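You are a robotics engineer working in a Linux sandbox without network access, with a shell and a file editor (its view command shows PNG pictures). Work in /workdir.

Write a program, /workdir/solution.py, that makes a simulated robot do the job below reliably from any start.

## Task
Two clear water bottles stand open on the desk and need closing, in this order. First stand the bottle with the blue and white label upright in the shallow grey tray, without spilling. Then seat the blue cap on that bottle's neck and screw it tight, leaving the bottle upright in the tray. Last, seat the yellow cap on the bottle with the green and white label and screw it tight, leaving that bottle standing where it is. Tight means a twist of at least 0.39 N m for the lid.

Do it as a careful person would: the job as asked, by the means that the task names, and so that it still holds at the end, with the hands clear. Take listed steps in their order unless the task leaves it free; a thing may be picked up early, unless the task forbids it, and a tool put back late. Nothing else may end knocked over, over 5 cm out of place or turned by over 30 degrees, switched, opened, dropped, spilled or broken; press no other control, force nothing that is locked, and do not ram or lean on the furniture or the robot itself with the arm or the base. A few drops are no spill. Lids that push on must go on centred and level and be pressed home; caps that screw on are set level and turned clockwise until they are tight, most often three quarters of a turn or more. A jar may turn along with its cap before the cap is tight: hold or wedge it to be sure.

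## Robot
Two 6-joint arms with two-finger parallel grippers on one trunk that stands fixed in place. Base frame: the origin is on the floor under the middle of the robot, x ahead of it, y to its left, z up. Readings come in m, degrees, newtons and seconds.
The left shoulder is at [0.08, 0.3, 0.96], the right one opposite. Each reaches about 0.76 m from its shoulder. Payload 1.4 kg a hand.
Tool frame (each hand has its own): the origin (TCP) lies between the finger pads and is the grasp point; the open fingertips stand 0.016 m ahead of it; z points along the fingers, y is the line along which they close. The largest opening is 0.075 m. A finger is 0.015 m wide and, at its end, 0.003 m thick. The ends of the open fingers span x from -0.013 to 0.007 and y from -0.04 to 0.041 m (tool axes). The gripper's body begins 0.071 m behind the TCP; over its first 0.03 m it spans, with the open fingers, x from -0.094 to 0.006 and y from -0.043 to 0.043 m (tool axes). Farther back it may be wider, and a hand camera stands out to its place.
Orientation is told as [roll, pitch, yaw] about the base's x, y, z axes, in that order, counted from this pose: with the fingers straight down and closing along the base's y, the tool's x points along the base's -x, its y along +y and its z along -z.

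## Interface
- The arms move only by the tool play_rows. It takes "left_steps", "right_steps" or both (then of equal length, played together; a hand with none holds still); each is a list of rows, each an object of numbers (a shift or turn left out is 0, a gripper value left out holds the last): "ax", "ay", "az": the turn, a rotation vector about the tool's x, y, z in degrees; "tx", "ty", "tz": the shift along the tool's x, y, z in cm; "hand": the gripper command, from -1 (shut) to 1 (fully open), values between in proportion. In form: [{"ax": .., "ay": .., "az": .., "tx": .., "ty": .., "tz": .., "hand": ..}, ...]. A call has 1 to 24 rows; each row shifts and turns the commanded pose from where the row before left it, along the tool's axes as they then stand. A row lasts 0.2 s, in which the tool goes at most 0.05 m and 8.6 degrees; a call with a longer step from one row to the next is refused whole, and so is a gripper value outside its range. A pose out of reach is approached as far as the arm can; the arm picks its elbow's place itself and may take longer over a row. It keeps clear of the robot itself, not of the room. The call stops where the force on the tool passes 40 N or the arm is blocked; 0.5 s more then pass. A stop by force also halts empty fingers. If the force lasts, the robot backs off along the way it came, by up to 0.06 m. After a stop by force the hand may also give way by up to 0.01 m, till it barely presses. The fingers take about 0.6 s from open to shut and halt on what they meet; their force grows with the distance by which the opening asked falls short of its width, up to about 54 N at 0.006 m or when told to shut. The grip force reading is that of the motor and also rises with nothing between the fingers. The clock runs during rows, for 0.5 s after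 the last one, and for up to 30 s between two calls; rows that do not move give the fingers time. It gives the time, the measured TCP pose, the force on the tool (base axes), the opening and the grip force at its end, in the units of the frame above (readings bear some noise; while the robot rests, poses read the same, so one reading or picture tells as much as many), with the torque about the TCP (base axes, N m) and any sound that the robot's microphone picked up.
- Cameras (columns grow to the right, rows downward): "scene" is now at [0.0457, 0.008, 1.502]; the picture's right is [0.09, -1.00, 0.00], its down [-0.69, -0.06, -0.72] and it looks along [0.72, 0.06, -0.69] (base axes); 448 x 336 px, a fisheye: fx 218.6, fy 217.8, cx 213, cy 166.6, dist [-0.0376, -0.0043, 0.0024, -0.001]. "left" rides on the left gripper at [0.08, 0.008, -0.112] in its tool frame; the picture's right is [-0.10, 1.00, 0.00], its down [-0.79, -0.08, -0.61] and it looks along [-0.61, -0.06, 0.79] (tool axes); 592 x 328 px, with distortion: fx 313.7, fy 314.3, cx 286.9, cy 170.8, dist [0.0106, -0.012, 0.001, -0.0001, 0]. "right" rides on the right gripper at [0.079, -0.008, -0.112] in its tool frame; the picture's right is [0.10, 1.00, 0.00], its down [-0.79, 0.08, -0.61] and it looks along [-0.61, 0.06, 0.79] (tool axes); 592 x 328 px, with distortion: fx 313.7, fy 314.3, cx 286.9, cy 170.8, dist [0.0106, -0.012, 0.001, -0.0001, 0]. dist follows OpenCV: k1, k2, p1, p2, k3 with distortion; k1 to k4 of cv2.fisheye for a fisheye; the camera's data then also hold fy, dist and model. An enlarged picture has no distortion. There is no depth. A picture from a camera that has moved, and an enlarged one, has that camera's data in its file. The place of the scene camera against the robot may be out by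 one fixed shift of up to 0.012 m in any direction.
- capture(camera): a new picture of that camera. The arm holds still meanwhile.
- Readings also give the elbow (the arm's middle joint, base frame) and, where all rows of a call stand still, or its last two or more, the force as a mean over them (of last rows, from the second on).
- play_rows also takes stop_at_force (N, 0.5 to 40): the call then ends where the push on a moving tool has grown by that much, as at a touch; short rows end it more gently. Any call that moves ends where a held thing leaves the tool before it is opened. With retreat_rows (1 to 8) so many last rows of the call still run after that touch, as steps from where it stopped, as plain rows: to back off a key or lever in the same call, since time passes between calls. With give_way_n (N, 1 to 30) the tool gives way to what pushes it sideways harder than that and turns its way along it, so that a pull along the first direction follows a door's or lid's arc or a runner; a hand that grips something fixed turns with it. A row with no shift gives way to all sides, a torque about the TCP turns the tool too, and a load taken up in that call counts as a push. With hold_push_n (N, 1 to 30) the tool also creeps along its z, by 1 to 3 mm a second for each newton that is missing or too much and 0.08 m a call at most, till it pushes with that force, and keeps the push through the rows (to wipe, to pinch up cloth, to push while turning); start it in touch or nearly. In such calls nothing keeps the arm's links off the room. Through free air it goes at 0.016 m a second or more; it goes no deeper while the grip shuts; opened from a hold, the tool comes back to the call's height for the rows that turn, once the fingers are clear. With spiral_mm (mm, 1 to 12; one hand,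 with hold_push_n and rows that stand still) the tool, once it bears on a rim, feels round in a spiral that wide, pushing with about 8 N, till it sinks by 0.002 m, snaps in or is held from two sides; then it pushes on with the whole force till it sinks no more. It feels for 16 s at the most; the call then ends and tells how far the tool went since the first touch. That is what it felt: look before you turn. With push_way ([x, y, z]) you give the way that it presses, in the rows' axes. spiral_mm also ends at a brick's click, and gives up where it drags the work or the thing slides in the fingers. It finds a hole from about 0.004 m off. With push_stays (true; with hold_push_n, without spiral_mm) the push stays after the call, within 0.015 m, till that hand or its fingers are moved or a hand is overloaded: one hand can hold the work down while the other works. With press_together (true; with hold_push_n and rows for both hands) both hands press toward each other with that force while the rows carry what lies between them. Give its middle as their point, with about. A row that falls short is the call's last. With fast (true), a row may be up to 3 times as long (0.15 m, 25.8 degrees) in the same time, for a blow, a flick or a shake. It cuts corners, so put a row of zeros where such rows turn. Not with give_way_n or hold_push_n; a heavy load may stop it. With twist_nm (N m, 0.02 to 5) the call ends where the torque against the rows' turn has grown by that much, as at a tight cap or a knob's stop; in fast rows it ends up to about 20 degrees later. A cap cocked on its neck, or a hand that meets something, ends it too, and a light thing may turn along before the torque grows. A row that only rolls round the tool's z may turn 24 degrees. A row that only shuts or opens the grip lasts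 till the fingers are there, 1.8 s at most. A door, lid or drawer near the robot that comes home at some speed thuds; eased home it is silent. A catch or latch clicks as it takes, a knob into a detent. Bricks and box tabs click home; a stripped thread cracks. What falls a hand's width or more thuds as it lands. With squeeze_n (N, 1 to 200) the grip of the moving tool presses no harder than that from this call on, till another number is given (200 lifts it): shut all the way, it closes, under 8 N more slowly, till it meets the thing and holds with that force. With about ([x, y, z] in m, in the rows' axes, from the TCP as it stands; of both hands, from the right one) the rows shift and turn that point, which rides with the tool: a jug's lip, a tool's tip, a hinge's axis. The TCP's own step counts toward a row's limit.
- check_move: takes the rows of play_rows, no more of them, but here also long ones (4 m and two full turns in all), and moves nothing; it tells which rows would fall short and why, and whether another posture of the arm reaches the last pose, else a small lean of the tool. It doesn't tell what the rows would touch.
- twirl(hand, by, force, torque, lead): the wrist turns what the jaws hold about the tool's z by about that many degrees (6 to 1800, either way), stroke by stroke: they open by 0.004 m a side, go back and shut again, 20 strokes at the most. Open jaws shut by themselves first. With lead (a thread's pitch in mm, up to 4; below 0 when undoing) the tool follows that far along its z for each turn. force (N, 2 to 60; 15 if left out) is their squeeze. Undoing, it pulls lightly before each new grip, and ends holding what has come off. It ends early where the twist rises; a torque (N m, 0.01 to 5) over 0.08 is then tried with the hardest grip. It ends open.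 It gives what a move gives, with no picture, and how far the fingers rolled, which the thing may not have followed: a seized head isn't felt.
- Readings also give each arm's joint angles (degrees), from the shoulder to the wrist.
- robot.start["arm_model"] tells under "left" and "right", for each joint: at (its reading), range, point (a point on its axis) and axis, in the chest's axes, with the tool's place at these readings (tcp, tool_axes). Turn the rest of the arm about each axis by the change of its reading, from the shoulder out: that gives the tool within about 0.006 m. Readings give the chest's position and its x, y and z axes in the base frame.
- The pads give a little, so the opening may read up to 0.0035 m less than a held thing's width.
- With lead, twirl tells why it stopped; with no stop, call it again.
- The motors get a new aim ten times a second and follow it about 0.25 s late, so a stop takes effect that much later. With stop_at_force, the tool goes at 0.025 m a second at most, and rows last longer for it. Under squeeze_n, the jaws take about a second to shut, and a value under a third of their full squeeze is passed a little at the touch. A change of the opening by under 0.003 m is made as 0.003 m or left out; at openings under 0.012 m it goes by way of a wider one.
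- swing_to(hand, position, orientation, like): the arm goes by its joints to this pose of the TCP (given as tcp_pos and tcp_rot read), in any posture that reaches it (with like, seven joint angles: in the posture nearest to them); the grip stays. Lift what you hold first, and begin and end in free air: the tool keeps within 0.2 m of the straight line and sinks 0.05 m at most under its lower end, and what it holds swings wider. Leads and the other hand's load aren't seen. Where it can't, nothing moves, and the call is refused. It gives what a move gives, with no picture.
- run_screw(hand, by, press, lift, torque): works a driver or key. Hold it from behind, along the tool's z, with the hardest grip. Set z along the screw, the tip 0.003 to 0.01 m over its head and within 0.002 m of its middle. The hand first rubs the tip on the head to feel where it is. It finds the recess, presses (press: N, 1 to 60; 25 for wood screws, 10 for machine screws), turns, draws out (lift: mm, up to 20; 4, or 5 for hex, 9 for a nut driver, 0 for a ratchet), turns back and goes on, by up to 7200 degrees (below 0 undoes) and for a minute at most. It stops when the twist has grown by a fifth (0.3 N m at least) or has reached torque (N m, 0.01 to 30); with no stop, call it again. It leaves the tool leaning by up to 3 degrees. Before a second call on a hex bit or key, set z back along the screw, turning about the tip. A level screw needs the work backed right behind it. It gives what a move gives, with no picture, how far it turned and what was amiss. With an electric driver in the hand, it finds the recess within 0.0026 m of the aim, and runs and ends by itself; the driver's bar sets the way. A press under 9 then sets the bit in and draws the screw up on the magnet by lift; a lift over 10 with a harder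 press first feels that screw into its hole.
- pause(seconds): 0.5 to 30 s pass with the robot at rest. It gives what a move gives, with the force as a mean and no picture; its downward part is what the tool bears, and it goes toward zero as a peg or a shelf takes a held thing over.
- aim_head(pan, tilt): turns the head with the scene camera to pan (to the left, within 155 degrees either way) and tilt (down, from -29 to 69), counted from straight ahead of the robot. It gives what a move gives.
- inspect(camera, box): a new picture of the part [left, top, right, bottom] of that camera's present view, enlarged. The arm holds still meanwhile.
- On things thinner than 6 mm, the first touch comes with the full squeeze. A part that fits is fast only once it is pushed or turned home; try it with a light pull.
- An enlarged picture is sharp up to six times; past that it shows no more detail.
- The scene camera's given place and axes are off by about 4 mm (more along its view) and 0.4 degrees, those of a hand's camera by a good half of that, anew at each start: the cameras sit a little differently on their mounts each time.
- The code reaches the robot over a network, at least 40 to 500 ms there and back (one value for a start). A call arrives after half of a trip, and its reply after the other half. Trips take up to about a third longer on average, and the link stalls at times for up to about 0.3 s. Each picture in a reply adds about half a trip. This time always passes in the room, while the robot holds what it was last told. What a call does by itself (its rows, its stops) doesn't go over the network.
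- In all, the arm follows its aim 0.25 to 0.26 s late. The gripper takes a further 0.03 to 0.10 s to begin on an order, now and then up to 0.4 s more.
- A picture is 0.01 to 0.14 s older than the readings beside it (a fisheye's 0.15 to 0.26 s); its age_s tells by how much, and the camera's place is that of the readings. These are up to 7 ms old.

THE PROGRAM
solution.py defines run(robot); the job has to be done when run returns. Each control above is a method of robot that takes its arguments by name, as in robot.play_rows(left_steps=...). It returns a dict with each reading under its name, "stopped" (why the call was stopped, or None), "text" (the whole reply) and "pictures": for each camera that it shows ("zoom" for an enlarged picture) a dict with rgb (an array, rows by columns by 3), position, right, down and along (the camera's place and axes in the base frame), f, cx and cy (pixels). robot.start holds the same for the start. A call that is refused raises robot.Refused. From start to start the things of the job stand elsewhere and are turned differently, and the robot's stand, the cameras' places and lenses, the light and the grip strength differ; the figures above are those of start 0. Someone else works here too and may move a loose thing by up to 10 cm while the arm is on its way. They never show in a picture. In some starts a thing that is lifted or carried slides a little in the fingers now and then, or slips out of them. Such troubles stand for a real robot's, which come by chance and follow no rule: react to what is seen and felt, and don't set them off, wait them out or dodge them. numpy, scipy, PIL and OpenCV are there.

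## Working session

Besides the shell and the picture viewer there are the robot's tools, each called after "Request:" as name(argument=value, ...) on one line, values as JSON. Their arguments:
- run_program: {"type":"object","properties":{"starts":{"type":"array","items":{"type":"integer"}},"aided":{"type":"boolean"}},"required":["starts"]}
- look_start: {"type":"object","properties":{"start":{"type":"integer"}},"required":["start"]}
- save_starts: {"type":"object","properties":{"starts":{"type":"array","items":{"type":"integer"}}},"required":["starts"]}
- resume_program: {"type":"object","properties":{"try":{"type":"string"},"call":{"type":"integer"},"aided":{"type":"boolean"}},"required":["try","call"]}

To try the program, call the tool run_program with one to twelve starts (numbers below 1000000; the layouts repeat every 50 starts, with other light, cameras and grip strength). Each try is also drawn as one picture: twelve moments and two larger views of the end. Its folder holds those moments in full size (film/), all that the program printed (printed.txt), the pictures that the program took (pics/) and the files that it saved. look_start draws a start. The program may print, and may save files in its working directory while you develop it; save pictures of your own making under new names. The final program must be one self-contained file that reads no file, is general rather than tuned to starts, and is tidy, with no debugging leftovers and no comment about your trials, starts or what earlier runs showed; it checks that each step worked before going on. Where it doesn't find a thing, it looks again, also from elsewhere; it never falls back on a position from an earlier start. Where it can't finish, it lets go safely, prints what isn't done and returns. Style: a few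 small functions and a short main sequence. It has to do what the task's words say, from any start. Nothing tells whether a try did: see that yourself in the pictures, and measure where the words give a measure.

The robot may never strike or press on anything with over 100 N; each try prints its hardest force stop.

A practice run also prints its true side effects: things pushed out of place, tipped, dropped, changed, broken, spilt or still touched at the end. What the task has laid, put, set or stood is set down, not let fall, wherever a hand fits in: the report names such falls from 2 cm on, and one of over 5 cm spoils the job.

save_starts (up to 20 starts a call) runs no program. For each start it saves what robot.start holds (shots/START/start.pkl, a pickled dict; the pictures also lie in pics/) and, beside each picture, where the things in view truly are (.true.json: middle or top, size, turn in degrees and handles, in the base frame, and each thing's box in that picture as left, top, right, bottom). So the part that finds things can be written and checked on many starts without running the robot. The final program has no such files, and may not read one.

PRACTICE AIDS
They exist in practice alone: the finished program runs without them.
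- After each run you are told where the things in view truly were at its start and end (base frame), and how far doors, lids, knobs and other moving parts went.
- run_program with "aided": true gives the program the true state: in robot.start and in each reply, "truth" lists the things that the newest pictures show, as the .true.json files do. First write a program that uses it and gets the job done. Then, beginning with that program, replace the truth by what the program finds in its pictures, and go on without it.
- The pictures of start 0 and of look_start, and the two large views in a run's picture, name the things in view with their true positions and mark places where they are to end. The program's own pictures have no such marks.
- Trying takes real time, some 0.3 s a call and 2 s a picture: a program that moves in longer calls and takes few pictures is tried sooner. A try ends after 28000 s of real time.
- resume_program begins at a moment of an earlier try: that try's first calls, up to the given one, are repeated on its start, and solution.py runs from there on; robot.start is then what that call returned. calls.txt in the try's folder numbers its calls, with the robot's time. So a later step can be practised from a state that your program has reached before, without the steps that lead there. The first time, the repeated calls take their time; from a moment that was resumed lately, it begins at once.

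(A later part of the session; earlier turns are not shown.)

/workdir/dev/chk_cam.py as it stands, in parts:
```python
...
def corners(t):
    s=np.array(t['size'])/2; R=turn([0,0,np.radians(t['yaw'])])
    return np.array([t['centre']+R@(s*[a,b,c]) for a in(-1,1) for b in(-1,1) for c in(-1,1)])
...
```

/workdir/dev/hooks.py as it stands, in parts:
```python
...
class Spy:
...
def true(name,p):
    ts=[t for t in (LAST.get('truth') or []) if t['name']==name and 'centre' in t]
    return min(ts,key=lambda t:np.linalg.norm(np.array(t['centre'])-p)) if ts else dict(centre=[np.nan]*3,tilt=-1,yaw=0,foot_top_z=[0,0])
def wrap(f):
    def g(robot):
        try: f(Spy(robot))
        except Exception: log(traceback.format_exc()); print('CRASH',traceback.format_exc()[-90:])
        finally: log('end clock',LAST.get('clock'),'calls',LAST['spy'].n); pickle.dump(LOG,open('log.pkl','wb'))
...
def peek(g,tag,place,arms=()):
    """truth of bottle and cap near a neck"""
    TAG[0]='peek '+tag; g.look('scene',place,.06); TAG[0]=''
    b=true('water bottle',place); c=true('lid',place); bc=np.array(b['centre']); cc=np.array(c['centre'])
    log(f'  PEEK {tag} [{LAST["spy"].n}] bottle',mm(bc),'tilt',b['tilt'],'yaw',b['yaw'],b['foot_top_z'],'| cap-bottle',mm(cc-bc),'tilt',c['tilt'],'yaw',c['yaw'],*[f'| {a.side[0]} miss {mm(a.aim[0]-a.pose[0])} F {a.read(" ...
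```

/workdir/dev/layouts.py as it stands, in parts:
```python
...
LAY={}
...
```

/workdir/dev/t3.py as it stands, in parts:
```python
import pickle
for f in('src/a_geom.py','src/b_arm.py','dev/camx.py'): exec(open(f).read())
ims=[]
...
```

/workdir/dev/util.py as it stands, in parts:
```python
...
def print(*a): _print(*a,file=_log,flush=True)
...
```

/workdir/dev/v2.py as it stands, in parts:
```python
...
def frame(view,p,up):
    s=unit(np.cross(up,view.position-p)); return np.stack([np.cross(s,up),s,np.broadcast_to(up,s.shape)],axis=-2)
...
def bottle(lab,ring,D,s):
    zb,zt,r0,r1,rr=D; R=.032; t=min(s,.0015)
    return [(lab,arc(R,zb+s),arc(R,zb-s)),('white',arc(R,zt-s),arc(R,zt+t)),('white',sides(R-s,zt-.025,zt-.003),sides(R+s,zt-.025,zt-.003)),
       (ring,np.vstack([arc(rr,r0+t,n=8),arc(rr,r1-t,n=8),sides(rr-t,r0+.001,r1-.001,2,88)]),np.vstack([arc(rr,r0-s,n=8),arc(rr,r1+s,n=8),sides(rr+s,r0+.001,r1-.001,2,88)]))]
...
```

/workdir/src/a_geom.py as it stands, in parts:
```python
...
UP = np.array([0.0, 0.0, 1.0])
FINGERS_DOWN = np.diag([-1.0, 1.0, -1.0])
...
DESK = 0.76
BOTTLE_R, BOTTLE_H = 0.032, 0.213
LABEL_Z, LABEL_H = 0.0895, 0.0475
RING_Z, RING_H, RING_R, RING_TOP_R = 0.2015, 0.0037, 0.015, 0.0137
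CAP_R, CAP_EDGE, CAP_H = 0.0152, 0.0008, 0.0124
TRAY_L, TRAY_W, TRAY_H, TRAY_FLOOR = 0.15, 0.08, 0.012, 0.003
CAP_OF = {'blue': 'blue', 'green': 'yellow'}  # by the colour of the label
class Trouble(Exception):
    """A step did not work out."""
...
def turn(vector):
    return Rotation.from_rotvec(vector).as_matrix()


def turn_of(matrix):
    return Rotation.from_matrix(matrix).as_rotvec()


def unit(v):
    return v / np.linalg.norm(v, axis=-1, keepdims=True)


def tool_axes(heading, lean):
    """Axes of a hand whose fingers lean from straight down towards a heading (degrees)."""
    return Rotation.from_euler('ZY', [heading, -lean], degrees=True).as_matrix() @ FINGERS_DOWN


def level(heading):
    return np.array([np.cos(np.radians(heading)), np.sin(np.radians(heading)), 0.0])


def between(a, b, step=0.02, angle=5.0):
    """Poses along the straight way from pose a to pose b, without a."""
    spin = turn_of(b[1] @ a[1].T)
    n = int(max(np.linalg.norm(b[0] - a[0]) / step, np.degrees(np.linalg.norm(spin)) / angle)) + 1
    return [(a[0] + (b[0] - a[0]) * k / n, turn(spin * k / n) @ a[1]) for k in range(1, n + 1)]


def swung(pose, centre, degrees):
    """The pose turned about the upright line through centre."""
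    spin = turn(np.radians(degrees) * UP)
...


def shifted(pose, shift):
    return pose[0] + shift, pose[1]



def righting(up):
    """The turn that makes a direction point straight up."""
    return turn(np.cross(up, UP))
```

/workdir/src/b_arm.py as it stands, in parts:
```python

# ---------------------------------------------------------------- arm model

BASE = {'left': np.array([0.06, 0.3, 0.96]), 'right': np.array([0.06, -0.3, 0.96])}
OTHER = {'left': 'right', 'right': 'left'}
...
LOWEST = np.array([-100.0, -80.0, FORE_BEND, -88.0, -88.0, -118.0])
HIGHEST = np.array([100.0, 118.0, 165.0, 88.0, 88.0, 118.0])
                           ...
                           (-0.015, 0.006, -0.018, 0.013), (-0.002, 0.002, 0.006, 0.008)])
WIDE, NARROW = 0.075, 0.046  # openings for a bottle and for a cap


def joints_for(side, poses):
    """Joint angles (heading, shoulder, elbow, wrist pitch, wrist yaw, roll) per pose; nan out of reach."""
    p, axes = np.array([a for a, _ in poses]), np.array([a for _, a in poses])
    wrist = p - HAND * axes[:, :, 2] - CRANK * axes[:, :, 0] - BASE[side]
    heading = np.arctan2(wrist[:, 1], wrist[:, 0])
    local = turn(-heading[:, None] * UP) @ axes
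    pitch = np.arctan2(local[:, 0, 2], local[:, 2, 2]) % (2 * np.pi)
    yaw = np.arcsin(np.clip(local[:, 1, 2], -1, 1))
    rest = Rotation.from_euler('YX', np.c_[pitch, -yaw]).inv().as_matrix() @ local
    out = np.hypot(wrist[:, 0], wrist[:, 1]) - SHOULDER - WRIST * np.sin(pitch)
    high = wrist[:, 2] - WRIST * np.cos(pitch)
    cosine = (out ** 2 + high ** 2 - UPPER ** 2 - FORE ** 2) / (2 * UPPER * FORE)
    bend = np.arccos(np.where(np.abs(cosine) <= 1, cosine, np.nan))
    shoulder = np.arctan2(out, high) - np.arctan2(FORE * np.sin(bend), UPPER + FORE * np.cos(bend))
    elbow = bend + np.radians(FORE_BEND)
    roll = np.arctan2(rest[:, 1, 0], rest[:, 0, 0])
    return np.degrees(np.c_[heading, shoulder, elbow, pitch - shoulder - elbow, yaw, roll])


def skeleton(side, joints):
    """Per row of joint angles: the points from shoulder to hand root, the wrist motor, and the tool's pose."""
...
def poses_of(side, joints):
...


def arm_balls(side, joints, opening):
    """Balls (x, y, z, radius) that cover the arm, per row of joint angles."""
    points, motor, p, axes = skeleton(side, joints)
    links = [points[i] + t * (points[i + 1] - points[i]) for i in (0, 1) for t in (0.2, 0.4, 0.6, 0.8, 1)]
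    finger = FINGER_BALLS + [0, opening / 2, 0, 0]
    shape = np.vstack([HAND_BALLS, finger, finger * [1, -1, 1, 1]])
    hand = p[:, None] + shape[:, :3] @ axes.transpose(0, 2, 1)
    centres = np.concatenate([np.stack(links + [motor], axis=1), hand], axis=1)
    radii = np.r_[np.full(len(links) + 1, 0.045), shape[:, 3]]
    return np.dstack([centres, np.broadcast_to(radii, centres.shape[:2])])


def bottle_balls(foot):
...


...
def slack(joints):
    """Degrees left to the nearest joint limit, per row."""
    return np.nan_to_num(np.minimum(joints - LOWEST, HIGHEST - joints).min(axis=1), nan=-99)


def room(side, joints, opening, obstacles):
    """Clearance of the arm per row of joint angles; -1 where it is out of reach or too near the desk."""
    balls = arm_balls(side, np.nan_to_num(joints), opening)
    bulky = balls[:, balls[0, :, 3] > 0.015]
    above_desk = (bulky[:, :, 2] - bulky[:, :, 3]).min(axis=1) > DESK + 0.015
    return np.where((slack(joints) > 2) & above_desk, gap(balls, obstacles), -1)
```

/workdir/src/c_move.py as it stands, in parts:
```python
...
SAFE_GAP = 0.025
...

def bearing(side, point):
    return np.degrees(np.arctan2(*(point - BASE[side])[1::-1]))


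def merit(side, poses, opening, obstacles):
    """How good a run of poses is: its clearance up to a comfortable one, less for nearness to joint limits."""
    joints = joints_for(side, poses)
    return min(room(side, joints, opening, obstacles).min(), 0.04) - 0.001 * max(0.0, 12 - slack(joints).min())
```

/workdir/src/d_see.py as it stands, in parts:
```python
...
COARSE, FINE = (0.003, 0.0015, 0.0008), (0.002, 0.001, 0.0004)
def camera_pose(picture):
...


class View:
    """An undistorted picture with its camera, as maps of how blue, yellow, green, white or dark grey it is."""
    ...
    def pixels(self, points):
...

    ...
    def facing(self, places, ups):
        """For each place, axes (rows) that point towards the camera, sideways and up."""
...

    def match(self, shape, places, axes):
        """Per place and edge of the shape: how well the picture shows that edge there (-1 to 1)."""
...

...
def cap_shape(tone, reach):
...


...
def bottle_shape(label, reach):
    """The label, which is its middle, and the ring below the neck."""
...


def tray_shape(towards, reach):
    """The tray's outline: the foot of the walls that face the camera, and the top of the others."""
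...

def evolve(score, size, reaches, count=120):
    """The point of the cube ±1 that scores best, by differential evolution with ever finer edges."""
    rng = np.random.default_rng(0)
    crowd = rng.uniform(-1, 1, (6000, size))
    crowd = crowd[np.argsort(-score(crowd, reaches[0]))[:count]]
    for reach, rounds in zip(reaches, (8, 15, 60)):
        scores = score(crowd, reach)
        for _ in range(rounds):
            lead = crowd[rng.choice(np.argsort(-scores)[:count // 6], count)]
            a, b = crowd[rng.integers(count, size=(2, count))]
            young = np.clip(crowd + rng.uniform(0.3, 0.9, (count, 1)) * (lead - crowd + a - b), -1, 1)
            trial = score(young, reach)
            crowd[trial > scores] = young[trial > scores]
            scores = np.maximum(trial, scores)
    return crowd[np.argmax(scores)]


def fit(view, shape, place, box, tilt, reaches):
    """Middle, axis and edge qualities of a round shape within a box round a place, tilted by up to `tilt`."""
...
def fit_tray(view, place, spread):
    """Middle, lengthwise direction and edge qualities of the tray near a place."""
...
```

View /workdir/m.png

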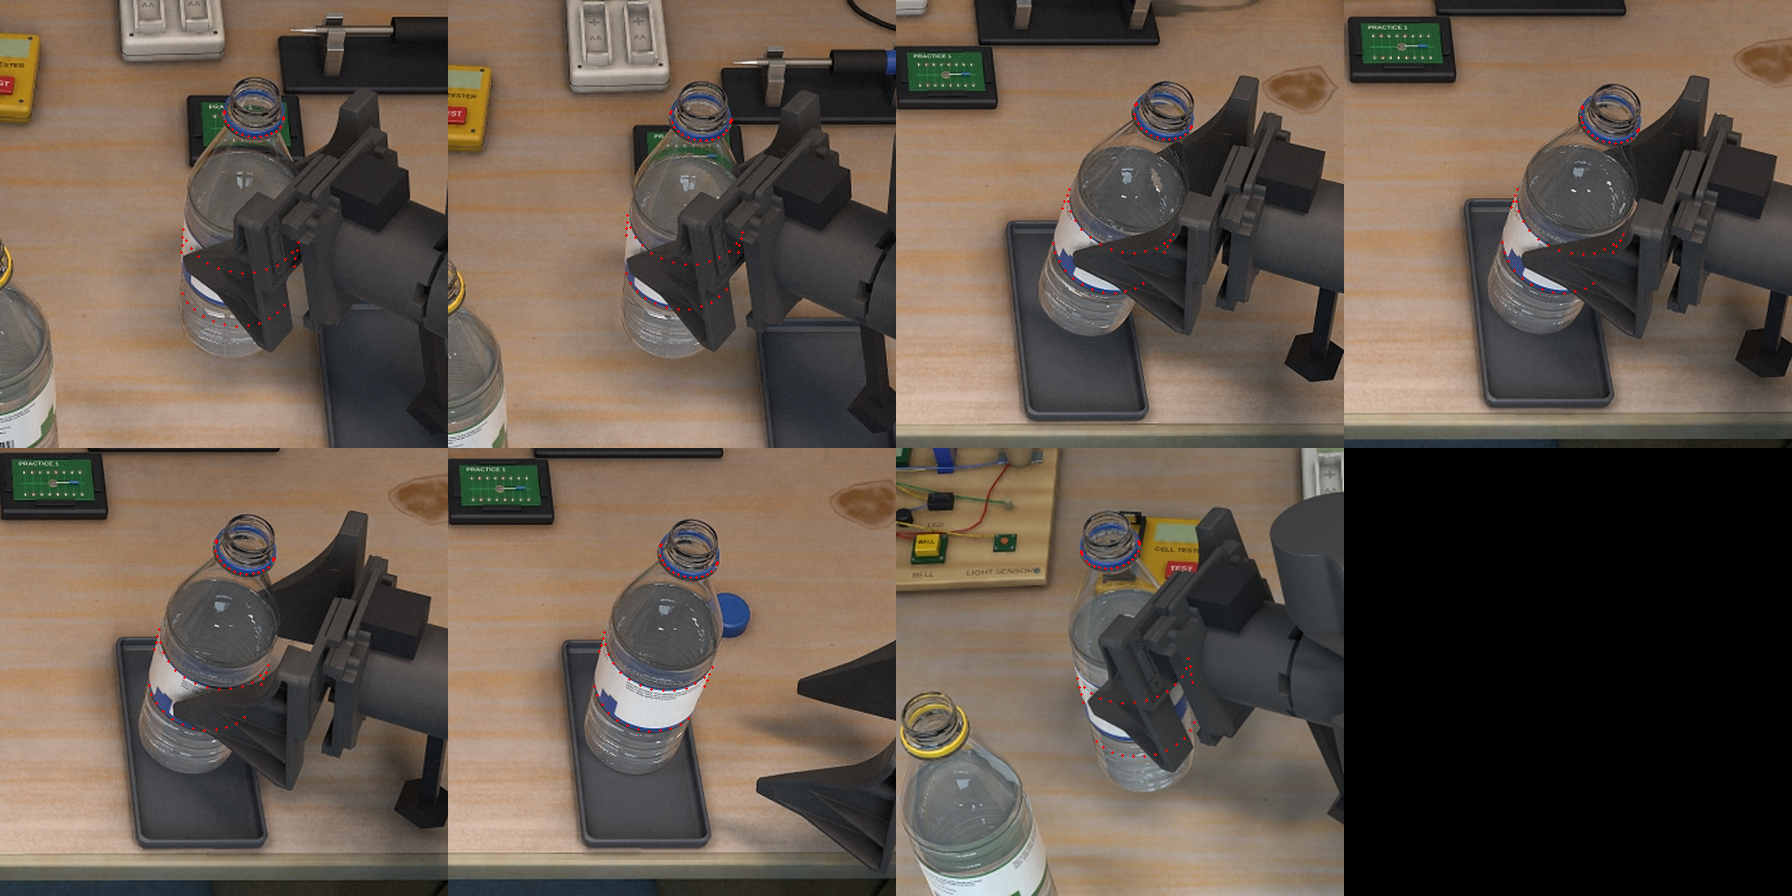

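```bash
cd /workdir; cp -r src src_old1; python3 - <<'EOF'
s=open('src/a_geom.py').read()
s=s[:s.index('\n\ndef righting')].rstrip()+'\n'
open('src/a_geom.py','w').write(s)
s=open('src/b_arm.py').read()
s=s.replace("per pose; nan out of reach.","per pose; a straight elbow out of reach.")
s=s.replace("bend = np.arccos(np.where(np.abs(cosine) <= 1, cosine, np.nan))","bend = np.arccos(np.clip(cosine, -1, 1))")
s=s.replace('''    """Degrees left to the nearest joint limit, per row."""
    return np.nan_to_num(np.minimum(joints - LOWEST, HIGHEST - joints).min(axis=1), nan=-99)''','''    """Degrees left to the nearest joint limit, per row; those of the stretched elbow count for less."""
    return np.minimum((joints - LOWEST) / [1, 1, 3.5, 1, 1, 1], HIGHEST - joints).min(axis=1)''')
s=s.replace("arm_balls(side, np.nan_to_num(joints), opening)","arm_balls(side, joints, opening)")
s=s.replace("(slack(joints) > 2)","(slack(joints) > 1)")
s=s.replace("\n# ---------------------------------------------------------------- arm model","\n\n# ---------------------------------------------------------------- arm model")
s+='''

def bearing(side, point):
    return np.degrees(np.arctan2(*(point - BASE[side])[1::-1]))


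def merit(side, poses, opening, obstacles):
    """How good a run of poses is: its clearance up to a comfortable one, less for nearness to joint limits."""
    joints = joints_for(side, poses)
    return min(room(side, joints, opening, obstacles).min(), 0.04) - 0.002 * max(0.0, 12 - slack(joints).min())


def joint_line(corners):
    rows = [np.linspace(a, b, int(np.max(np.abs(b - a) * [1.5, 1.5, 1.2, 1, 1, 1]) / 4.5) + 2)[1:]
            for a, b in zip(corners, corners[1:])]
    return np.vstack(rows)


def route(side, start, goal, opening, obstacles):
    """Joint angles from start to goal: directly, or by lifting the arm at either end."""
    ends = room(side, np.array([start, goal]), opening, obstacles)
    lifts = [np.array([0, -a, b, 0, 0, 0]) for a, b in ((0, 0), (15, 0), (30, 0), (20, 20), (40, 20), (0, -20))]
    best = None
    for first in lifts:
        for last in lifts:
            way = joint_line([start, start + first, goal + last, goal])
            wanted = np.minimum(SAFE_GAP, np.minimum(ends[0] + np.abs(way - start).max(axis=1) * 0.001,
                                                     ends[1] + np.abs(way - goal).max(axis=1) * 0.001))
            lack = max(0.0, (wanted - room(side, way, opening, obstacles)).max())
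            cost = len(way) + 5000 * lack
            if best is None or cost < best[0]:
                best = cost, lack, way
    if best[1] > 0.015:
        raise Trouble(f'the {side} arm has no clear way')
    return best[2]
'''
s=s.replace("WIDE, NARROW = 0.075, 0.046  # openings for a bottle and for a cap\n","WIDE, NARROW = 0.075, 0.046  # openings for a bottle and for a cap\nSAFE_GAP = 0.025\n")
open('src/b_arm.py','w').write(s)
EOF
git init -q . 2>/dev/null; mv src/d_see.py src/c_see.py; rm src/c_move.py; sed -i '1,2d' src/c_see.py; sed -i '1i\\n' src/c_see.py; head -5 src/c_see.py; rm -rf .git
cat > src/d_move.py <<'EOF'


# ---------------------------------------------------------------- moving

PARK = np.array([12.0, -25.0, 110.0, 55.0, 0.0, 0.0])  # for the left arm; the right one mirrors it
STIFFNESS = np.array([80, 80, 100, 10, 10, 10]) / np.degrees(1) ** 2  # N m per square degree
FRICTION = np.array([0.15, 0.6, 0.4, 0.4, 0.3, 0.25])  # degrees by which each joint trails


def row(start, end):
    step = np.r_[100 * (end[0] - start[0]) @ start[1], np.degrees(turn_of(start[1].T @ end[1]))]
    return dict(zip(('tx', 'ty', 'tz', 'ax', 'ay', 'az'), step.tolist()))


class Arm:
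    """One arm. Its command runs ahead of its aim by what friction and load take from the soft joints,
    and its camera tells how far the hand truly is from where it is read."""

    def __init__(self, rig, side):
        self.rig, self.side = rig, side
        self.command, self.target = self.reading, self.joints
        self.weight = 0.0  # borne by the hand (N); below zero it presses down
        self.sense, self.trim = np.zeros(6), np.zeros(6)  # per joint: the way it last moved, its learnt lag
        self.offset, self.skew = np.zeros(3), np.eye(3)

    def read(self, name):
        return self.rig.reply[f'{self.side}_{name}']

    @property
    def reading(self):
        axes = Rotation.from_euler('xyz', self.read('tcp_rot'), degrees=True).as_matrix() @ FINGERS_DOWN
        return np.array(self.read('tcp_pos')), axes

    @property
    def joints(self):
        return joints_for(self.side, [self.reading])[0]

    @property
    def pose(self):
        return self.corrected(self.reading)

    @property
    def aim(self):
        return self.corrected(poses_of(self.side, self.target)[0])

    def corrected(self, pose):
        return pose[0] + self.offset, pose[1] @ self.skew

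    def joints_at(self, poses):
        return joints_for(self.side, [(p - self.offset, axes @ self.skew.T) for p, axes in poses])

    def send(self, rows, **options):
        self.rig.reply = self.rig.robot.play_rows(**{f'{self.side}_steps': rows}, **options)
        return self.rig.reply['stopped']

    def lead(self, joints, weight):
        """Makes these joint angles the target, and gives those that have to be commanded for it."""
        self.sense = np.clip(self.sense + (joints - self.target) / 0.2, -1, 1)
        self.target, self.weight = joints, weight
        heights = skeleton(self.side, joints + np.vstack([np.zeros(6), np.eye(6)]))[2][:, 2]
        sag = weight * (heights[1:] - heights[0]) / STIFFNESS
        return joints + self.trim + sag + self.sense * FRICTION * (1 + abs(weight) / 12)

    def play(self, joints, weight=None, **options):
        """Moves through rows of joint angles while the load changes to `weight`; says if the twist ended it."""
        weights = np.linspace(self.weight, self.weight if weight is None else weight, len(joints) + 1)[1:]
        way = poses_of(self.side, [self.lead(*pair) for pair in zip(joints, weights)])
        way = [pose for a, b in zip([self.command] + way, way) for pose in between(a, b, 0.04, 8)]
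        for first in range(0, len(way), 24):
            part = way[first:first + 24]
            stopped = self.send([row(a, b) for a, b in zip([self.command] + part, part)], **options)
            if stopped:
                self.command, self.target, self.weight = self.reading, self.joints, 0.0
                if 'torque grew' in stopped:
                    return True
                raise Trouble(f'the {self.side} arm was {stopped.split(";")[0]}')
            self.command = part[-1]
        return False

    def go(self, pose, step=0.015):
        self.play(self.joints_at(between(self.aim, pose, step)))

    def shift(self, shift, step=0.015):
        self.go(shifted(self.aim, shift), step)

    def bear(self, weight):
        self.play([self.target] * 5, weight)

    def reach(self, pose, tolerance=0.001):
        """Goes to a pose nearby and trims the joints until the hand is on it."""
        self.go(pose)
        for _ in range(4):
            miss = self.target - self.joints
            log('    reach', mm(self.aim[0] - self.pose[0]), miss.round(1), 'trim', self.trim.round(1))
            if np.linalg.norm(self.aim[0] - self.pose[0]) < tolerance and np.abs(miss).max() < 700 * tolerance:
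                return
            self.sense = np.clip(self.sense + miss / 0.5, -1, 1)
            self.trim = np.clip(self.trim + 0.6 * miss, -2, 2)
            self.play([self.target])

    def travel(self, goal):
        """Goes to the goal joint angles by a short way that keeps clear of the bottles and the other arm."""
        self.trim = np.zeros(6)
        self.play(route(self.side, self.target, goal, self.read('gripper_width'), self.rig.obstacles(self.side)))

    def park(self, joints=PARK):
        goal = joints * ([1, 1, 1, 1, 1, 1] if self.side == 'left' else [-1, 1, 1, 1, -1, -1])
        if np.abs(goal - self.target).max() > 1:
            self.travel(goal)
        self.offset, self.skew = np.zeros(3), np.eye(3)

    def grip(self, opening, **options):
        """Sets the fingers to an opening (m) and gives the width they reach."""
        self.send([{'hand': float(np.clip(2 * opening / WIDE - 1, -1, 1))}], **options)
        return self.read('gripper_width')

    def see(self, kind, tone, place, depth, across, tilt=4):
        """The middle and axis of a thing that should be near a place, as the hand's camera shows them."""
        shape, radius, reaches = KINDS[kind]
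        view = self.rig.look(self.side, place, radius + across)
        middle, up, quality = fit(view, partial(shape, tone), place, view.box(place, depth, across), tilt, reaches)
        log(f'  see {kind} [{LAST["spy"].n}]', mm(middle - place), np.degrees(up[:2]).round(1), quality.round(2), 'tool', mm((middle - self.pose[0]) @ self.pose[1]), 'off', mm(self.offset), np.degrees(turn_of(self.skew)).round(1))
        if quality.mean() < 0.2:
            raise Trouble(f'the {tone} {kind} is not where it was')
        return middle, up

    def align(self, kind, tone, place, depth, across, trust):
        """Corrects the hand's pose until a thing shows at its place and, as far as its axis is trusted, upright."""
        middle, up = self.see(kind, tone, place, depth, across, 8)
        (p, axes), righting = self.pose, turn(trust * np.cross(up, UP))
        self.skew = self.skew @ axes.T @ righting @ axes
        self.offset = self.offset + place - p - righting @ (middle - p)
EOF
python3 - <<'EOF'
s=open('/workdir/src/c_see.py').read()
s=s.replace('''def evolve(''','''# Per kind of round thing: its shape, the radius that a picture of it takes in, and how finely it is fitted.
KINDS = {'cap': (cap_shape, 0.022, FINE), 'ring': (ring_shape, 0.022, FINE),
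         'label': (label_shape, 0.06, COARSE), 'bottle': (bottle_shape, 0.12, COARSE)}


def evolve(''')
open('/workdir/src/c_see.py','w').write(s)
EOF
cat > src/e_rig.py <<'EOF'


# ---------------------------------------------------------------- the robot and what it knows of the desk

TILES = [(0.5, y, DESK + 0.04) for y in (-0.3, 0.0, 0.3)]


class Rig:
    """The robot with its arms and cameras, and where the bottles were last seen."""

    def __init__(self, robot):
        self.robot, self.reply = robot, robot.start
        self.arms = {side: Arm(self, side) for side in BASE}
        self.lenses = dict(robot.start['pictures'])
        self.mounts = {}
        for side, arm in self.arms.items():
            (p, axes), (position, camera) = arm.reading, camera_pose(self.lenses[side])
            self.mounts[side] = (position - p) @ axes, axes.T @ camera
        self.feet = {}

    def unfold(self):
        """Lifts both arms straight up, parks them and turns the head to the desk."""
        for arm in self.arms.values():
            arm.play(joint_line([arm.target, arm.target + [0, -35, 0, 0, 0, 0]]))
            arm.park()
        self.reply = self.robot.aim_head(pan=0, tilt=52)
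        self.reply = self.robot.pause(seconds=1.5)
        self.lenses['scene'] = self.robot.capture(camera='scene')['pictures']['scene']

    def bottles(self, but=None):
        return [bottle_balls(foot) for label, foot in self.feet.items() if label != but]

    def obstacles(self, side, but=None):
        other = self.arms[OTHER[side]]
        return np.vstack(self.bottles(but) + [arm_balls(other.side, other.joints, other.read('gripper_width'))[0]])

    def zoom(self, camera, pixel, half):
        size = np.array(self.lenses[camera]['rgb'].shape[1::-1])
        half = np.clip(half, 28, size.min() / 2)
        middle = np.clip(pixel + [self.lenses[camera]['cx'], self.lenses[camera]['cy']], half, size - half)
        box = np.r_[middle - half, middle + half].astype(int).tolist()
        return View(self.robot.inspect(camera=camera, box=box)['pictures']['zoom'])

    def look(self, camera, place, radius):
        """An enlarged picture of all that lies within a radius of a place."""
        f = self.lenses[camera]['f']
        if camera == 'scene':
            position, axes = camera_pose(self.lenses[camera])
            ray = (place - position) @ axes
            distance = np.linalg.norm(ray)
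            return self.zoom(camera, f * np.arccos(ray[2] / distance) * unit(ray[:2]), f * radius / distance)
        (p, tool), (read_p, read_tool) = self.arms[camera].pose, self.arms[camera].reading
        ray = ((place - p) @ tool - self.mounts[camera][0]) @ self.mounts[camera][1]
        view = self.zoom(camera, f * ray[:2] / max(ray[2], 0.01), f * radius / np.linalg.norm(ray))
        view.position, view.axes = p + tool @ read_tool.T @ (view.position - read_p), tool @ read_tool.T @ view.axes
        return view
EOF
cat > src/f_find.py <<'EOF'


# ---------------------------------------------------------------- finding things

def likely_places(views, shape, height, facing=True, count=3):
    """The few places, at a height over the desk, where the shape fits best."""
    grid = np.stack(np.meshgrid(np.arange(0.26, 0.78, 0.003), np.arange(-0.5, 0.5, 0.003), DESK + height), -1)
    grid = grid.reshape(-1, 3)
    scores = np.zeros(len(grid))
    for view in views:
        shown = np.all(np.abs(view.pixels(grid) / view.maps['blue'].shape[::-1] - 0.5) < 0.5, axis=1)
        edges = view.match(shape, grid[shown], view.facing(grid[shown], UP) if facing else np.eye(3))
        scores[shown] = np.maximum(scores[shown], edges.mean(axis=1) + edges.min(axis=1))
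    places = []
    for _ in range(count):
        places.append(grid[np.argmax(scores)])
        scores[np.linalg.norm(grid - places[-1], axis=1) < 0.03] = 0
    return places


def find_bottle(label, rig, camera, views):
    """The foot and the axis of a bottle, or None."""
    for place in likely_places(views, bottle_shape(label, 0.003), LABEL_Z):
        view = rig.look(camera, place + 0.03 * UP, 0.12)
        middle, up, quality = fit(view, partial(bottle_shape, label), place, np.diag([0.02, 0.02, 0]), 12, COARSE)
        log('  find', label, mm(middle), np.degrees(up[:2]).round(1), quality.round(2))
        if np.all(quality > [0.1, 0.15, -1, 0.25, -1]):
            return middle - LABEL_Z * UP, up
    return None


def find_cap(tone, rig, camera, views):
    """The middle of a cap that lies on the desk, or None."""
    for place in likely_places(views, cap_shape(tone, 0.003), CAP_H / 2):
        view = rig.look(camera, place, 0.05)
        middle, _, quality = fit(view, partial(cap_shape, tone), place, np.diag([0.012, 0.012, 0]), 0, COARSE)
        log('  find cap', tone, mm(middle), quality.round(2))
        if quality.min() > 0.3:
            return middle
    return None


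def find_tray(rig, camera, views):
    """The middle of the tray and its lengthwise direction, or None."""
    for place in likely_places(views, tray_shape(np.array([-1, 1, 0]), 0.004), 0, facing=False):
        middle, along, quality = fit_tray(rig.look(camera, place, 0.11), place, 0.02)
        log('  find tray', mm(middle), along.round(3), quality.round(2))
        if np.sort(quality)[1] > 0.3:
            return middle, along
    return None


def overview(rig):
    return [rig.look('scene', np.array(place), 0.24) for place in TILES]


def search(rig, views, name, finder):
    found = finder(rig, 'scene', views)
    if found is None:
        raise Trouble(f'the {name} is not to be seen')
    return found


def survey(rig):
    """Pictures of the desk; notes where the bottles stand."""
    views = overview(rig)
    for label in CAP_OF:
        rig.feet[label], _ = search(rig, views, f'{label} bottle', partial(find_bottle, label))
    return views
EOF
cat > src/g_bottle.py <<'EOF'


# ---------------------------------------------------------------- handling a bottle

HOLDS = [(75, 0.1), (80, 0.11), (85, 0.12), (90, 0.13)]  # lean of the hand and height of its grip
STANDOFF, CARRY_HEIGHT, BOTTLE_WEIGHT = 0.1, 0.024, 4.7


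def hold_pose(foot, heading, hold, back=0.0):
    return foot + hold[1] * UP - back * level(heading), tool_axes(heading, hold[0])


def hold_options(side, foot, hold, obstacles):
    """Merit and heading of the ways in which a hand can come to a bottle; the less awkward the better."""
    ahead = bearing(side, foot)
    return [(merit(side, [hold_pose(foot, ahead + off, hold, back) for back in np.linspace(0, STANDOFF, 4)], WIDE,
                   obstacles) - 1e-4 * (abs(off) + 2 * (hold[0] - HOLDS[0][0])), ahead + off)
            for off in range(-70, 71, 5)]


def grip_bottle(arm, label, heading, hold):
    """Brings the open hand round a bottle, guided by its camera, and closes it."""
    foot = arm.rig.feet[label]
    arm.grip(WIDE)
    arm.travel(joints_for(arm.side, [hold_pose(foot, heading, hold, STANDOFF)])[0])
    for kind, doubt, trust, back in (('bottle', 0.035, 1, 0.045), ('label', 0.012, 0, 0)):
        arm.align(kind, label, foot + LABEL_Z * UP, doubt, doubt, trust)
        arm.reach(hold_pose(foot, heading, hold, back), 0.0015)
    if abs(arm.grip(0, squeeze_n=30) - 2 * BOTTLE_R) > 0.006:
        raise Trouble(f'the {arm.side} hand missed the {label} bottle')


def release_bottle(arm):
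    """Opens the hand and draws it back, if it is down at a bottle."""
    if arm.aim[1][2, 2] > -0.5 and arm.aim[0][2] < DESK + BOTTLE_H:
        arm.grip(WIDE)
        arm.shift(-STANDOFF * unit(arm.aim[1][:, 2] * [1, 1, 0]))


def carrying(start, goal, headings, hold, bulge):
    """Poses that carry a bottle from one foot place to another, on a way that bulges sideways."""
    side = np.cross(UP, unit(goal - start))
    return [hold_pose(start + t * (goal - start) + bulge * np.sin(np.pi * t) * side + CARRY_HEIGHT * UP,
                      headings[0] + t * (headings[1] - headings[0]), hold)
            for t in (1 - np.cos(np.linspace(0, np.pi, 22))) / 2]


def plan_carry(rig, goal):
    """The arm, its heading at the blue bottle, its hold, and its way to the goal, where the head must see it."""
    foot, plans = rig.feet['blue'], []
    sight = np.degrees(np.arctan2(goal[1], goal[0]))
    for side in BASE:
        obstacles = rig.obstacles(side, but='blue')
        for hold in HOLDS:
            take, first = max(hold_options(side, foot, hold, obstacles))
            put, last = max((score - 3e-4 * max(0, 75 - abs(heading - sight)), heading)
                            for score, heading in hold_options(side, goal, hold, obstacles))
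            for bulge in (0, -0.06, 0.06, -0.12, 0.12):
                way = carrying(foot, goal, (first, last), hold, bulge)
                passing = min(np.linalg.norm((p - rig.feet['green'])[:2]) for p, _ in way) - 2 * BOTTLE_R
                scores = [take, put, min(passing, merit(side, way, WIDE, obstacles)) - 0.05 * abs(bulge)]
                plans.append((min(scores) + 0.1 * sum(scores), side, first, hold, way))
    score, side, heading, hold, way = max(plans, key=lambda plan: plan[0])
    log('carry plan', round(score, 4), side, heading - bearing(side, foot), hold, mm(way[10][0] - (way[0][0] + way[-1][0]) / 2))
    if score < 0:
        raise Trouble('there is no room to carry the blue bottle')
    return rig.arms[side], heading, hold, way


def centre_over_tray(arm, hold, tray):
    """Moves the carried bottle until the head's camera shows it upright over the middle of the tray."""
    for _ in range(4):
        label = arm.pose[0] + (LABEL_Z - hold[1]) * UP
        view = arm.rig.look('scene', label - 0.02 * UP, 0.15)
        seen, _, edges = fit_tray(view, tray, 0.02)
        middle, up, quality = fit(view, partial(bottle_shape, 'blue'), label, np.diag([0.025, 0.025, 0]), 8, COARSE)
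        log('  over: tray', mm(seen - tray), edges.round(2), 'bottle', mm(middle - label), np.degrees(up[:2]).round(1), quality.round(2)); peek2(arm.rig)
        if np.sort(edges)[2] < 0.3 or np.linalg.norm(seen - tray) > 0.012:
            raise Trouble('the tray is not where it was')
        if quality[3:].mean() < 0.3:
            raise Trouble('the blue bottle is not in the hand as it was taken')
        miss = (tray - middle) * [1, 1, 0]
        if abs(miss[1]) < 0.002 and abs(miss[0]) < 0.008 and abs(up[1]) < 0.025 and abs(up[0]) < 0.05:
            return
        arm.reach((arm.pose[0] + miss, turn(np.cross(up * [0.5, 1, 1], UP)) @ arm.pose[1]), 0.0015)


def set_down(arm):
    arm.shift(-(CARRY_HEIGHT + 0.002) * UP, 0.003)
    arm.bear(-0.5)
    arm.grip(WIDE)
    arm.bear(0)


def stands_in(tray, along, foot, up):
    off = foot - tray
    return abs(off @ along) < TRAY_L / 2 - BOTTLE_R and abs(off @ np.cross(UP, along)) < 0.007 and up[2] > 0.996


def stand_in_tray(rig):
    views = survey(rig)
    tray, along = search(rig, views, 'tray', find_tray)
    arm, heading, hold, way = plan_carry(rig, tray)
    grip_bottle(arm, 'blue', heading, hold)
    arm.bear(BOTTLE_WEIGHT)
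    arm.reach(way[0], 0.003); peek2(rig, True)
    arm.play(arm.joints_at(way))
    arm.reach(way[-1], 0.002)
    try:
        centre_over_tray(arm, hold, tray)
        rig.feet['blue'] = tray
    except Trouble:
        arm.play(arm.joints_at(way[::-1]))
        raise
    finally:
        set_down(arm)
    peek2(rig, True)
    release_bottle(arm)
    arm.park()
    foot, up = search(rig, [rig.look('scene', tray + 0.1 * UP, 0.2)], 'blue bottle', partial(find_bottle, 'blue'))
    tray, along, edges = fit_tray(rig.look('scene', tray, 0.11), tray, 0.03)
    log('  placed', mm(foot - tray), np.degrees(up[:2]).round(1), along, edges.round(2)); peek2(rig)
    if not stands_in(tray, along, foot, up):
        raise Trouble('the blue bottle does not stand upright in the tray')
EOF
cat > src/h_cap.py <<'EOF'


# ---------------------------------------------------------------- handling a cap

LEAN = 35  # of the hand that screws
ABOVE = 0.06


def cap_pose(centre, heading, lean, back=0.0):
    """The pose with the fingertips on the desk round a cap, drawn back along the fingers."""
    axes = tool_axes(heading, lean)
    return centre + 0.011 * (UP - np.sin(np.radians(lean)) * level(heading)) - back * axes[:, 2], axes


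def plan_pick(arm, centre, leans):
    """Merit, heading and lean of the roomiest way to take a cap."""
    obstacles, ahead = arm.rig.obstacles(arm.side), bearing(arm.side, centre)
    return max((merit(arm.side, [cap_pose(centre, ahead + off, lean, back) for back in (0, ABOVE / 2, ABOVE)],
                      NARROW, obstacles) - 1.5e-4 * abs(off), ahead + off, lean)
               for lean in leans for off in range(-120, 121, 5))


def check_cap_held(arm, tone):
    if abs(arm.read('gripper_width') - 2 * CAP_R) > 0.003:
        raise Trouble(f'the {tone} cap is not in the {arm.side} hand')


def take_cap(arm, tone, centre, heading, lean):
    """Picks a cap off the desk, guided by the hand's camera; gives its middle in the tool frame."""
    grasp, above = cap_pose(centre, heading, lean), cap_pose(centre, heading, lean, ABOVE)
    arm.grip(NARROW)
    arm.travel(joints_for(arm.side, [above])[0])
    arm.align('cap', tone, centre, 0.035, 0.035, 0.7)
    arm.reach(cap_pose(centre, heading, lean, 0.025), 0.002)
    arm.align('cap', tone, centre, 0.01, 0.01, 0.7)
    arm.reach(shifted(grasp, 0.007 * UP))
    arm.go(shifted(grasp, -0.003 * UP), 0.003)
    log('  touch', mm(arm.aim[0] - arm.pose[0]))
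    middle, _ = arm.see('cap', tone, centre, 0.008, 0.008)
    held = (middle - arm.pose[0]) @ arm.pose[1]
    arm.grip(0, squeeze_n=200)
    arm.go(above)
    check_cap_held(arm, tone)
    return held
EOF
cat > src/i_close.py <<'EOF'


# ---------------------------------------------------------------- closing a bottle

STROKE, TWIST = 50, 0.6  # degrees, N m
ON_RIM, SEATED = 0.018, 0.011  # height of the cap's middle over the ring's


def over_neck(ring, held, heading, rise):
    axes = tool_axes(heading, LEAN)
    return ring + rise * UP - axes @ held, axes


def plan_closing(driver, label, held):
    """The heading at which the driving hand begins its strokes, and the other hand's heading and hold."""
    rig, holder = driver.rig, OTHER[driver.side]
    foot, plans = rig.feet[label], []
    holds = sorted(((score, heading, hold) for hold in HOLDS
                    for score, heading in hold_options(holder, foot, hold, rig.obstacles(holder, but=label))))
    for score, heading, hold in holds[-30:]:
        holding = arm_balls(holder, joints_for(holder, [hold_pose(foot, heading, hold)]), WIDE)[0]
        for off in range(-50, 51, 10):
            start = bearing(driver.side, foot) + off + STROKE / 2
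            poses = [over_neck(foot + RING_Z * UP, held, start - part * STROKE, rise)
                     for part in (0, 0.5, 1) for rise in (0, 0.05)]
            turning = merit(driver.side, poses, NARROW, np.vstack(rig.bottles(label) + [holding])) - 1e-4 * abs(off)
            plans.append((min(score, turning) + 0.2 * (score + turning), start, heading, hold))
    log('close plan', round(max(plans)[0], 4), max(plans)[1] - bearing(driver.side, foot) - STROKE / 2, max(plans)[2] - bearing(holder, foot), max(plans)[3])
    if max(plans)[0] < 0:
        raise Trouble(f'there is no room to close the {label} bottle')
    return max(plans)[1:]


def line_up(arm, tone, ring, held, heading):
    """Brings the cap over the neck, guided by the hand's camera; gives its middle in the tool frame."""
    aside = shifted(over_neck(ring, held, heading, 0.05), 0.05 * level(heading + 90) - 0.03 * level(heading))
    arm.travel(arm.joints_at([aside])[0])
    check_cap_held(arm, tone)
    middle, _ = arm.see('cap', tone, arm.pose[0] + arm.pose[1] @ held, 0, 0.01)
    held = (middle - arm.pose[0]) @ arm.pose[1]
    for doubt, rise in ((0.03, 0.04), (0.012, 0.026)):
        arm.align('ring', tone, ring, doubt, doubt, 0.2)
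        arm.reach(over_neck(ring, held, heading, rise), 0.002)
    return held


def seat(arm, tone, ring, held, heading):
    """Lowers the cap onto the neck; where it lands on the rim, it is slid along the line of sight until it drops."""
    for first, aside in ((-0.001, 0), (-0.006, 0), (-0.007, 0.002), (-0.007, -0.002)):
        arm.align('ring', tone, ring, 0.008, 0.008, 0.2)
        start = ring + first * level(heading) + aside * level(heading + 90)
        arm.reach(over_neck(start, held, heading, ON_RIM + 0.004)); peek(arm.rig, 'lined', ring, [arm])
        for ahead in np.arange(0, 0.007 - first, 0.002):
            arm.go(over_neck(start + ahead * level(heading), held, heading, SEATED), 0.002)
            rise = (arm.pose[0] + arm.pose[1] @ held - ring)[2]
            log('   rise', mm(rise), mm(arm.aim[0] - arm.pose[0]))
            if rise < (ON_RIM + SEATED) / 2:
                return
        arm.reach(over_neck(ring, held, heading, 0.026), 0.002)
    raise Trouble(f'the {tone} cap does not go onto the neck')


def stroke(arm, centre, home):
    """Turns the cap clockwise about its middle, which ends at `home`; gives the angle and whether it came tight."""
    pose, before = arm.aim, arm.pose[1]
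    way = [shifted(swung(pose, centre, -t * STROKE), t * (home - centre)) for t in np.linspace(0, 1, 14)[1:]]
    tight = arm.play(arm.joints_at(way), twist_nm=TWIST)
    return -np.degrees(turn_of(arm.pose[1] @ before.T)[2]), tight


def screw_tight(arm, tone, held, heading):
    """Turns the seated cap stroke by stroke until the twist stops two strokes running."""
    arm.go(arm.pose)
    arm.shift(-0.005 * UP, 0.002); peek(arm.rig, 'seated', arm.pose[0], arm.rig.arms.values())
    centre = home = arm.pose[0] + arm.pose[1] @ held
    total, was_tight = 0, False
    for _ in range(12):
        angle, tight = stroke(arm, centre, home)
        total += angle
        log('  stroke', round(angle), tight, round(total), arm.read('gripper_width')); peek(arm.rig, 'turned', home, arm.rig.arms.values())
        check_cap_held(arm, tone)
        if tight and was_tight:
            return total
        was_tight = tight
        arm.grip(NARROW + 0.006)
        regrip = cap_pose(centre - 0.003 * UP, heading, LEAN)
        arm.play(arm.joints_at([swung(regrip, centre, -t * angle) for t in np.linspace(1, 0, 8)]))
        centre, _ = arm.see('cap', tone, centre, 0.012, 0.01)
        arm.reach(cap_pose(centre - 0.003 * UP, heading, LEAN), 0.0015)
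        arm.grip(0)
    raise Trouble(f'the {tone} cap does not come tight')


def close_bottle(label, rig):
    tone, views = CAP_OF[label], survey(rig)
    centre = search(rig, views, f'{tone} cap', partial(find_cap, tone))
    driver, holder = [rig.arms[side] for side in (('left', 'right') if centre[1] > 0 else ('right', 'left'))]
    score, heading, lean = plan_pick(driver, centre, [LEAN]); log('pick plan', round(score, 4), heading - bearing(driver.side, centre))
    if score < 0.005:
        raise Trouble('no room')
    held = take_cap(driver, tone, centre, heading, lean)
    start, heading, hold = plan_closing(driver, label, held)
    grip_bottle(holder, label, heading, hold)
    ring = rig.feet[label] + RING_Z * UP + (TRAY_FLOOR * UP if label == 'blue' else 0)
    held = line_up(driver, tone, ring, held, start)
    seat(driver, tone, ring, held, start)
    screw_tight(driver, tone, held, start)
    driver.grip(NARROW + 0.006)
    driver.shift(0.05 * UP)
    driver.park()
    release_bottle(holder)
    holder.park(); peek(rig, 'end', ring)
EOF
cat >> dev/hooks.py <<'EOF'
def peek2(g,look=False):
    if not AIDED[0]: return
    if look: TAG[0]='peek'; g.look('scene',np.array([.48,-.08,.85]),.25); TAG[0]=''
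    t=true('grey battery tray',np.zeros(3)); b=true('water bottle',np.array([.45,-.25,.86]))
    log('  PEEK bottle-tray',mm(np.array(b['centre'])-t['centre']),'tilt',b['tilt'],b['foot_top_z'],'tray',t['centre'],t['yaw'])
AIDED=[False]
EOF
python3 - <<'EOF'
s=open('/workdir/dev/hooks.py').read()
s=s.replace('''    """truth of bottle and cap near a neck"""\n''','''    if not AIDED[0]: return\n''').replace("        try: f(Spy(robot))","        AIDED[0]=bool(robot.start.get('truth'))\n        try: f(Spy(robot))")
open('/workdir/dev/hooks.py','w').write(s)
EOF
cat > dev/s8.py <<'EOF'
@wrap
def run(robot):
    g=Rig(robot); g.unfold(); stand_in_tray(g); close_bottle('blue',g); close_bottle('green',g)
EOF
./mk.sh dev/s8.py
cat > dev/p3.py <<'EOF'
exec(open('/workdir/dev/v0.py').read()); exec(open('/workdir/dev/layouts.py').read())
def log(*a): print('   ',*a,end='')
def mm(v): return np.round(1000*np.asarray(v,float)).astype(int)
class FA:
    def __init__(s,rig,side): s.rig,s.side=rig,side; s.joints=PARK*([1]*6 if side=='left' else [-1,1,1,1,-1,-1])
    def read(s,n): return WIDE
def rigfor(L):
    g=Rig.__new__(Rig); g.arms={s:FA(g,s) for s in BASE}; g.feet={l:np.r_[L[l],DESK] for l in CAP_OF}; return g
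if __name__=='__main__':
  for s,L in LAY.items():
    print(f'\n{s:2d}',end=''); t0=time.time()
    g=rigfor(L)
    try: plan_carry(g,np.r_[L['tray'],DESK])
    except Trouble as e: print(e,end='')
    g.feet['blue']=np.r_[L['tray'],DESK]
    for label,side,cap in (('blue','right','bcap'),('green','left','ycap')):
        g=rigfor(L); g.feet['blue']=np.r_[L['tray'],DESK]; a=g.arms[side]; c=np.r_[L[cap],DESK+.006]
        m,h,l=plan_pick(a,c,[LEAN]); a.joints=joints_for(side,[cap_pose(c,h,l,.06)])[0]; print('  pick',round(m,3),end='')
        try: plan_closing(a,label,np.array([.001,0,.013]))
        except Trouble as e: print(' NO ROOM',end='')
EOF
time python3 dev/p3.py | sed 's/np.float64//g' | python3 -c "
import sys,re
for l in sys.stdin: print(re.sub(r'(\d+\.\d{4})\d+',r'\1',l.rstrip()).replace('.0000','').replace(' plan',''))"
```

```text
# ---------------------------------------------------------------- seeing

COARSE, FINE = (0.003, 0.0015, 0.0008), (0.002, 0.001, 0.0004)

 0    carry 0.0471 right 0.0 (75, 0.1) [3 9 0]  pick 0.023    close 0.0428 0.0 -10.0 (90, 0.13)  pick -0.007    close -0.0215 -10.0 -5.0 (85, 0.12) NO ROOM
 1    carry 0.0474 right 20.0 (75, 0.1) [2 4 0]  pick 0.025    close 0.0398 0.0 10.0 (85, 0.12)  pick 0.04    close 0.0383 -10.0 -30.0 (85, 0.12)
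 2    carry 0.045 right 60.0 (75, 0.1) [4 6 0]  pick 0.022    close 0.043 3.5527e-15 -10.0 (90, 0.13)  pick 0.04    close 0.0271 0.0 5.0 (85, 0.12)
 3    carry 0.0476 right 0.0 (75, 0.1) [4 7 0]  pick 0.023    close 0.0404 0.0 0.0 (85, 0.12)  pick 0.031    close 0.0142 -30.0 -30.0 (90, 0.13)
 4    carry 0.0473 right 0.0 (75, 0.1) [ 6 10  0]  pick 0.024    close 0.0401 0.0 -15.0 (85, 0.12)  pick -0.018    close -0.0417 -20.0 -10.0 (90, 0.13) NO ROOM
 5    carry 0.0216 right 60.0 (75, 0.1) [3 7 0]  pick 0.025    close 0.0398 0.0 10.0 (85, 0.12)  pick 0.04    close 0.0373 -20.0 -30.0 (85, 0.12)
 6    carry 0.0439 right 25.0 (75, 0.1) [2 8 0]  pick 0.023    close 0.0402 0.0 -10 (85, 0.12)  pick 0.014    close 0.038 -10.0 -30.0 (85, 0.12)
 7    carry 0.0476 right 0.0 (75, 0.1) [3 7 0]  pick 0.027    close 0.033 3.5527e-15 0.0 (80, 0.11)  pick -0.021    close -0.0268 -20.0 -15.0 (90, 0.13) NO ROOM
 8    carry 0.0476 right 0.0 (75, 0.1) [4 4 0]  pick 0.027    close 0.033 3.5527e-15 0.0 (80, 0.11)  pick -0.009    close 0.0388 -20.0 -20.0 (90, 0.13)
 9    carry 0.0469 right 20.0 (75, 0.1) [6 7 0]  pick 0.026    close 0.0387 10.0 25.0 (85, 0.12)  pick 0.04    close 0.035 -20.0 -30.0 (85, 0.12)
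10    carry 0.0473 right 35.0 (75, 0.1) [4 5 0]  pick 0.027    close 0.0386 10.0 25.0 (85, 0.12)  pick 0.04    close 0.0374 -30.0 -45.0 (90, 0.13)
11    carry 0.0461 right 49.9999 (75, 0.1) [2 3 0]  pick 0.027    close 0.0386 10.0 25.0 (85, 0.12)  pick 0.04    close 0.0381 -29.9999 -45.0 (90, 0.13)
12    carry 0.0475 right 15.0 (75, 0.1) [ 4 10  0]  pick 0.025    close 0.0401 0.0 -15.0 (85, 0.12)  pick 0.024    close 0.0401 0.0 14.9999 (85, 0.12)
13    carry 0.0467 left 0.0 (75, 0.1) [5 6 0]  pick 0.023    close 0.0402 0.0 -10 (85, 0.12)  pick 0.016    close 0.0398 0.0 -15.0 (85, 0.12)
14    carry 0.0474 right 20.0 (75, 0.1) [1 4 0]  pick 0.027    close 0.0386 10.0 25.0 (85, 0.12)  pick 0.04    close 0.0386 -10.0 -25.0 (85, 0.12)
15    carry 0.0476 right 0.0 (75, 0.1) [3 5 0]  pick 0.024    close 0.0401 0.0 -15.0 (85, 0.12)  pick 0.036    close 0.0433 0.0 15.0 (90, 0.13)
16    carry 0.0471 right 0.0 (75, 0.1) [ 3 11  0]  pick 0.026    close 0.033 -3.5527e-15 5.0 (80, 0.11)  pick -0.028    close -0.0157 -40.0 -40.0 (80, 0.11) NO ROOM
17    carry 0.0476 right 0.0 (75, 0.1) [4 6 0]  pick 0.025    close 0.0401 0.0 -15.0 (85, 0.12)  pick 0.009    close 0.0411 -10.0 -15.0 (90, 0.13)
18    carry 0.0476 right 0.0 (75, 0.1) [6 9 0]  pick 0.025    close 0.0399 0.0 -10.0 (85, 0.12)  pick 0.036    close 0.0397 0.0 20 (85, 0.12)
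19    carry 0.0476 right 0.0 (75, 0.1) [5 4 0]  pick 0.025    close 0.0401 0.0 -15.0 (85, 0.12)  pick 0.012    close 0.0412 -10.0 -15.0 (90, 0.13)
20    carry 0.0417 right 55.0 (75, 0.1) [5 7 0]  pick 0.022    close 0.0427 3.5527e-15 5.0 (90, 0.13)  pick 0.04    close 0.0264 0.0 5.0 (80, 0.11)
21    carry 0.0474 right 20.0 (75, 0.1) [ 4 10  0]  pick 0.023    close 0.0404 0.0 0.0 (85, 0.12)  pick 0.035    close 0.0402 0.0 -10.0 (85, 0.12)
22    carry 0.0476 right 5.0 (75, 0.1) [4 7 0]  pick 0.023    close 0.0423 0.0 -15.0 (90, 0.13)  pick 0.038    close 0.0401 0.0 15.0 (85, 0.12)
23    carry 0.0474 right 0.0 (75, 0.1) [4 5 0]  pick 0.027    close 0.0386 10.0 30.0 (85, 0.12)  pick 0.037    close 0.0368 0.0 0.0 (85, 0.12)
24    carry 0.0476 right 0.0 (75, 0.1) [5 7 0]  pick 0.025    close 0.0401 0.0 -15.0 (85, 0.12)  pick 0.027    close 0.0402 0.0 9.9999 (85, 0.12)
25    carry 0.0476 right 0.0 (75, 0.1) [4 4 0]  pick 0.025    close 0.0401 0.0 -15.0 (85, 0.12)  pick 0.04    close 0.0383 0.0 0.0 (85, 0.12)
26    carry 0.0476 right 0.0 (75, 0.1) [4 8 0]  pick 0.027    close 0.0386 10.0 25.0 (85, 0.12)  pick 0.032    close 0.0412 -10.0 -20.0 (90, 0.13)
27    carry 0.0475 right 10.0 (75, 0.1) [3 4 0]  pick 0.025    close 0.0399 0.0 -10.0 (85, 0.12)  pick 0.04    close 0.037 -10 -15.0 (85, 0.12)
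28    carry 0.0409 right 55.0 (80, 0.11) [ 51 -31   0]  pick 0.024    close 0.0358 20.0 20.0 (85, 0.12)  pick 0.04    close 0.0374 -20.0 -25.0 (85, 0.12)
29    carry 0.0469 right 15.0 (75, 0.1) [7 7 0]  pick 0.026    close 0.0398 -3.5527e-15 -25 (85, 0.12)  pick 0.031    close 0.0392 0.0 -10.0 (85, 0.12)
real	1m1.585s
user	1m0.277s
sys	0m1.337s
```

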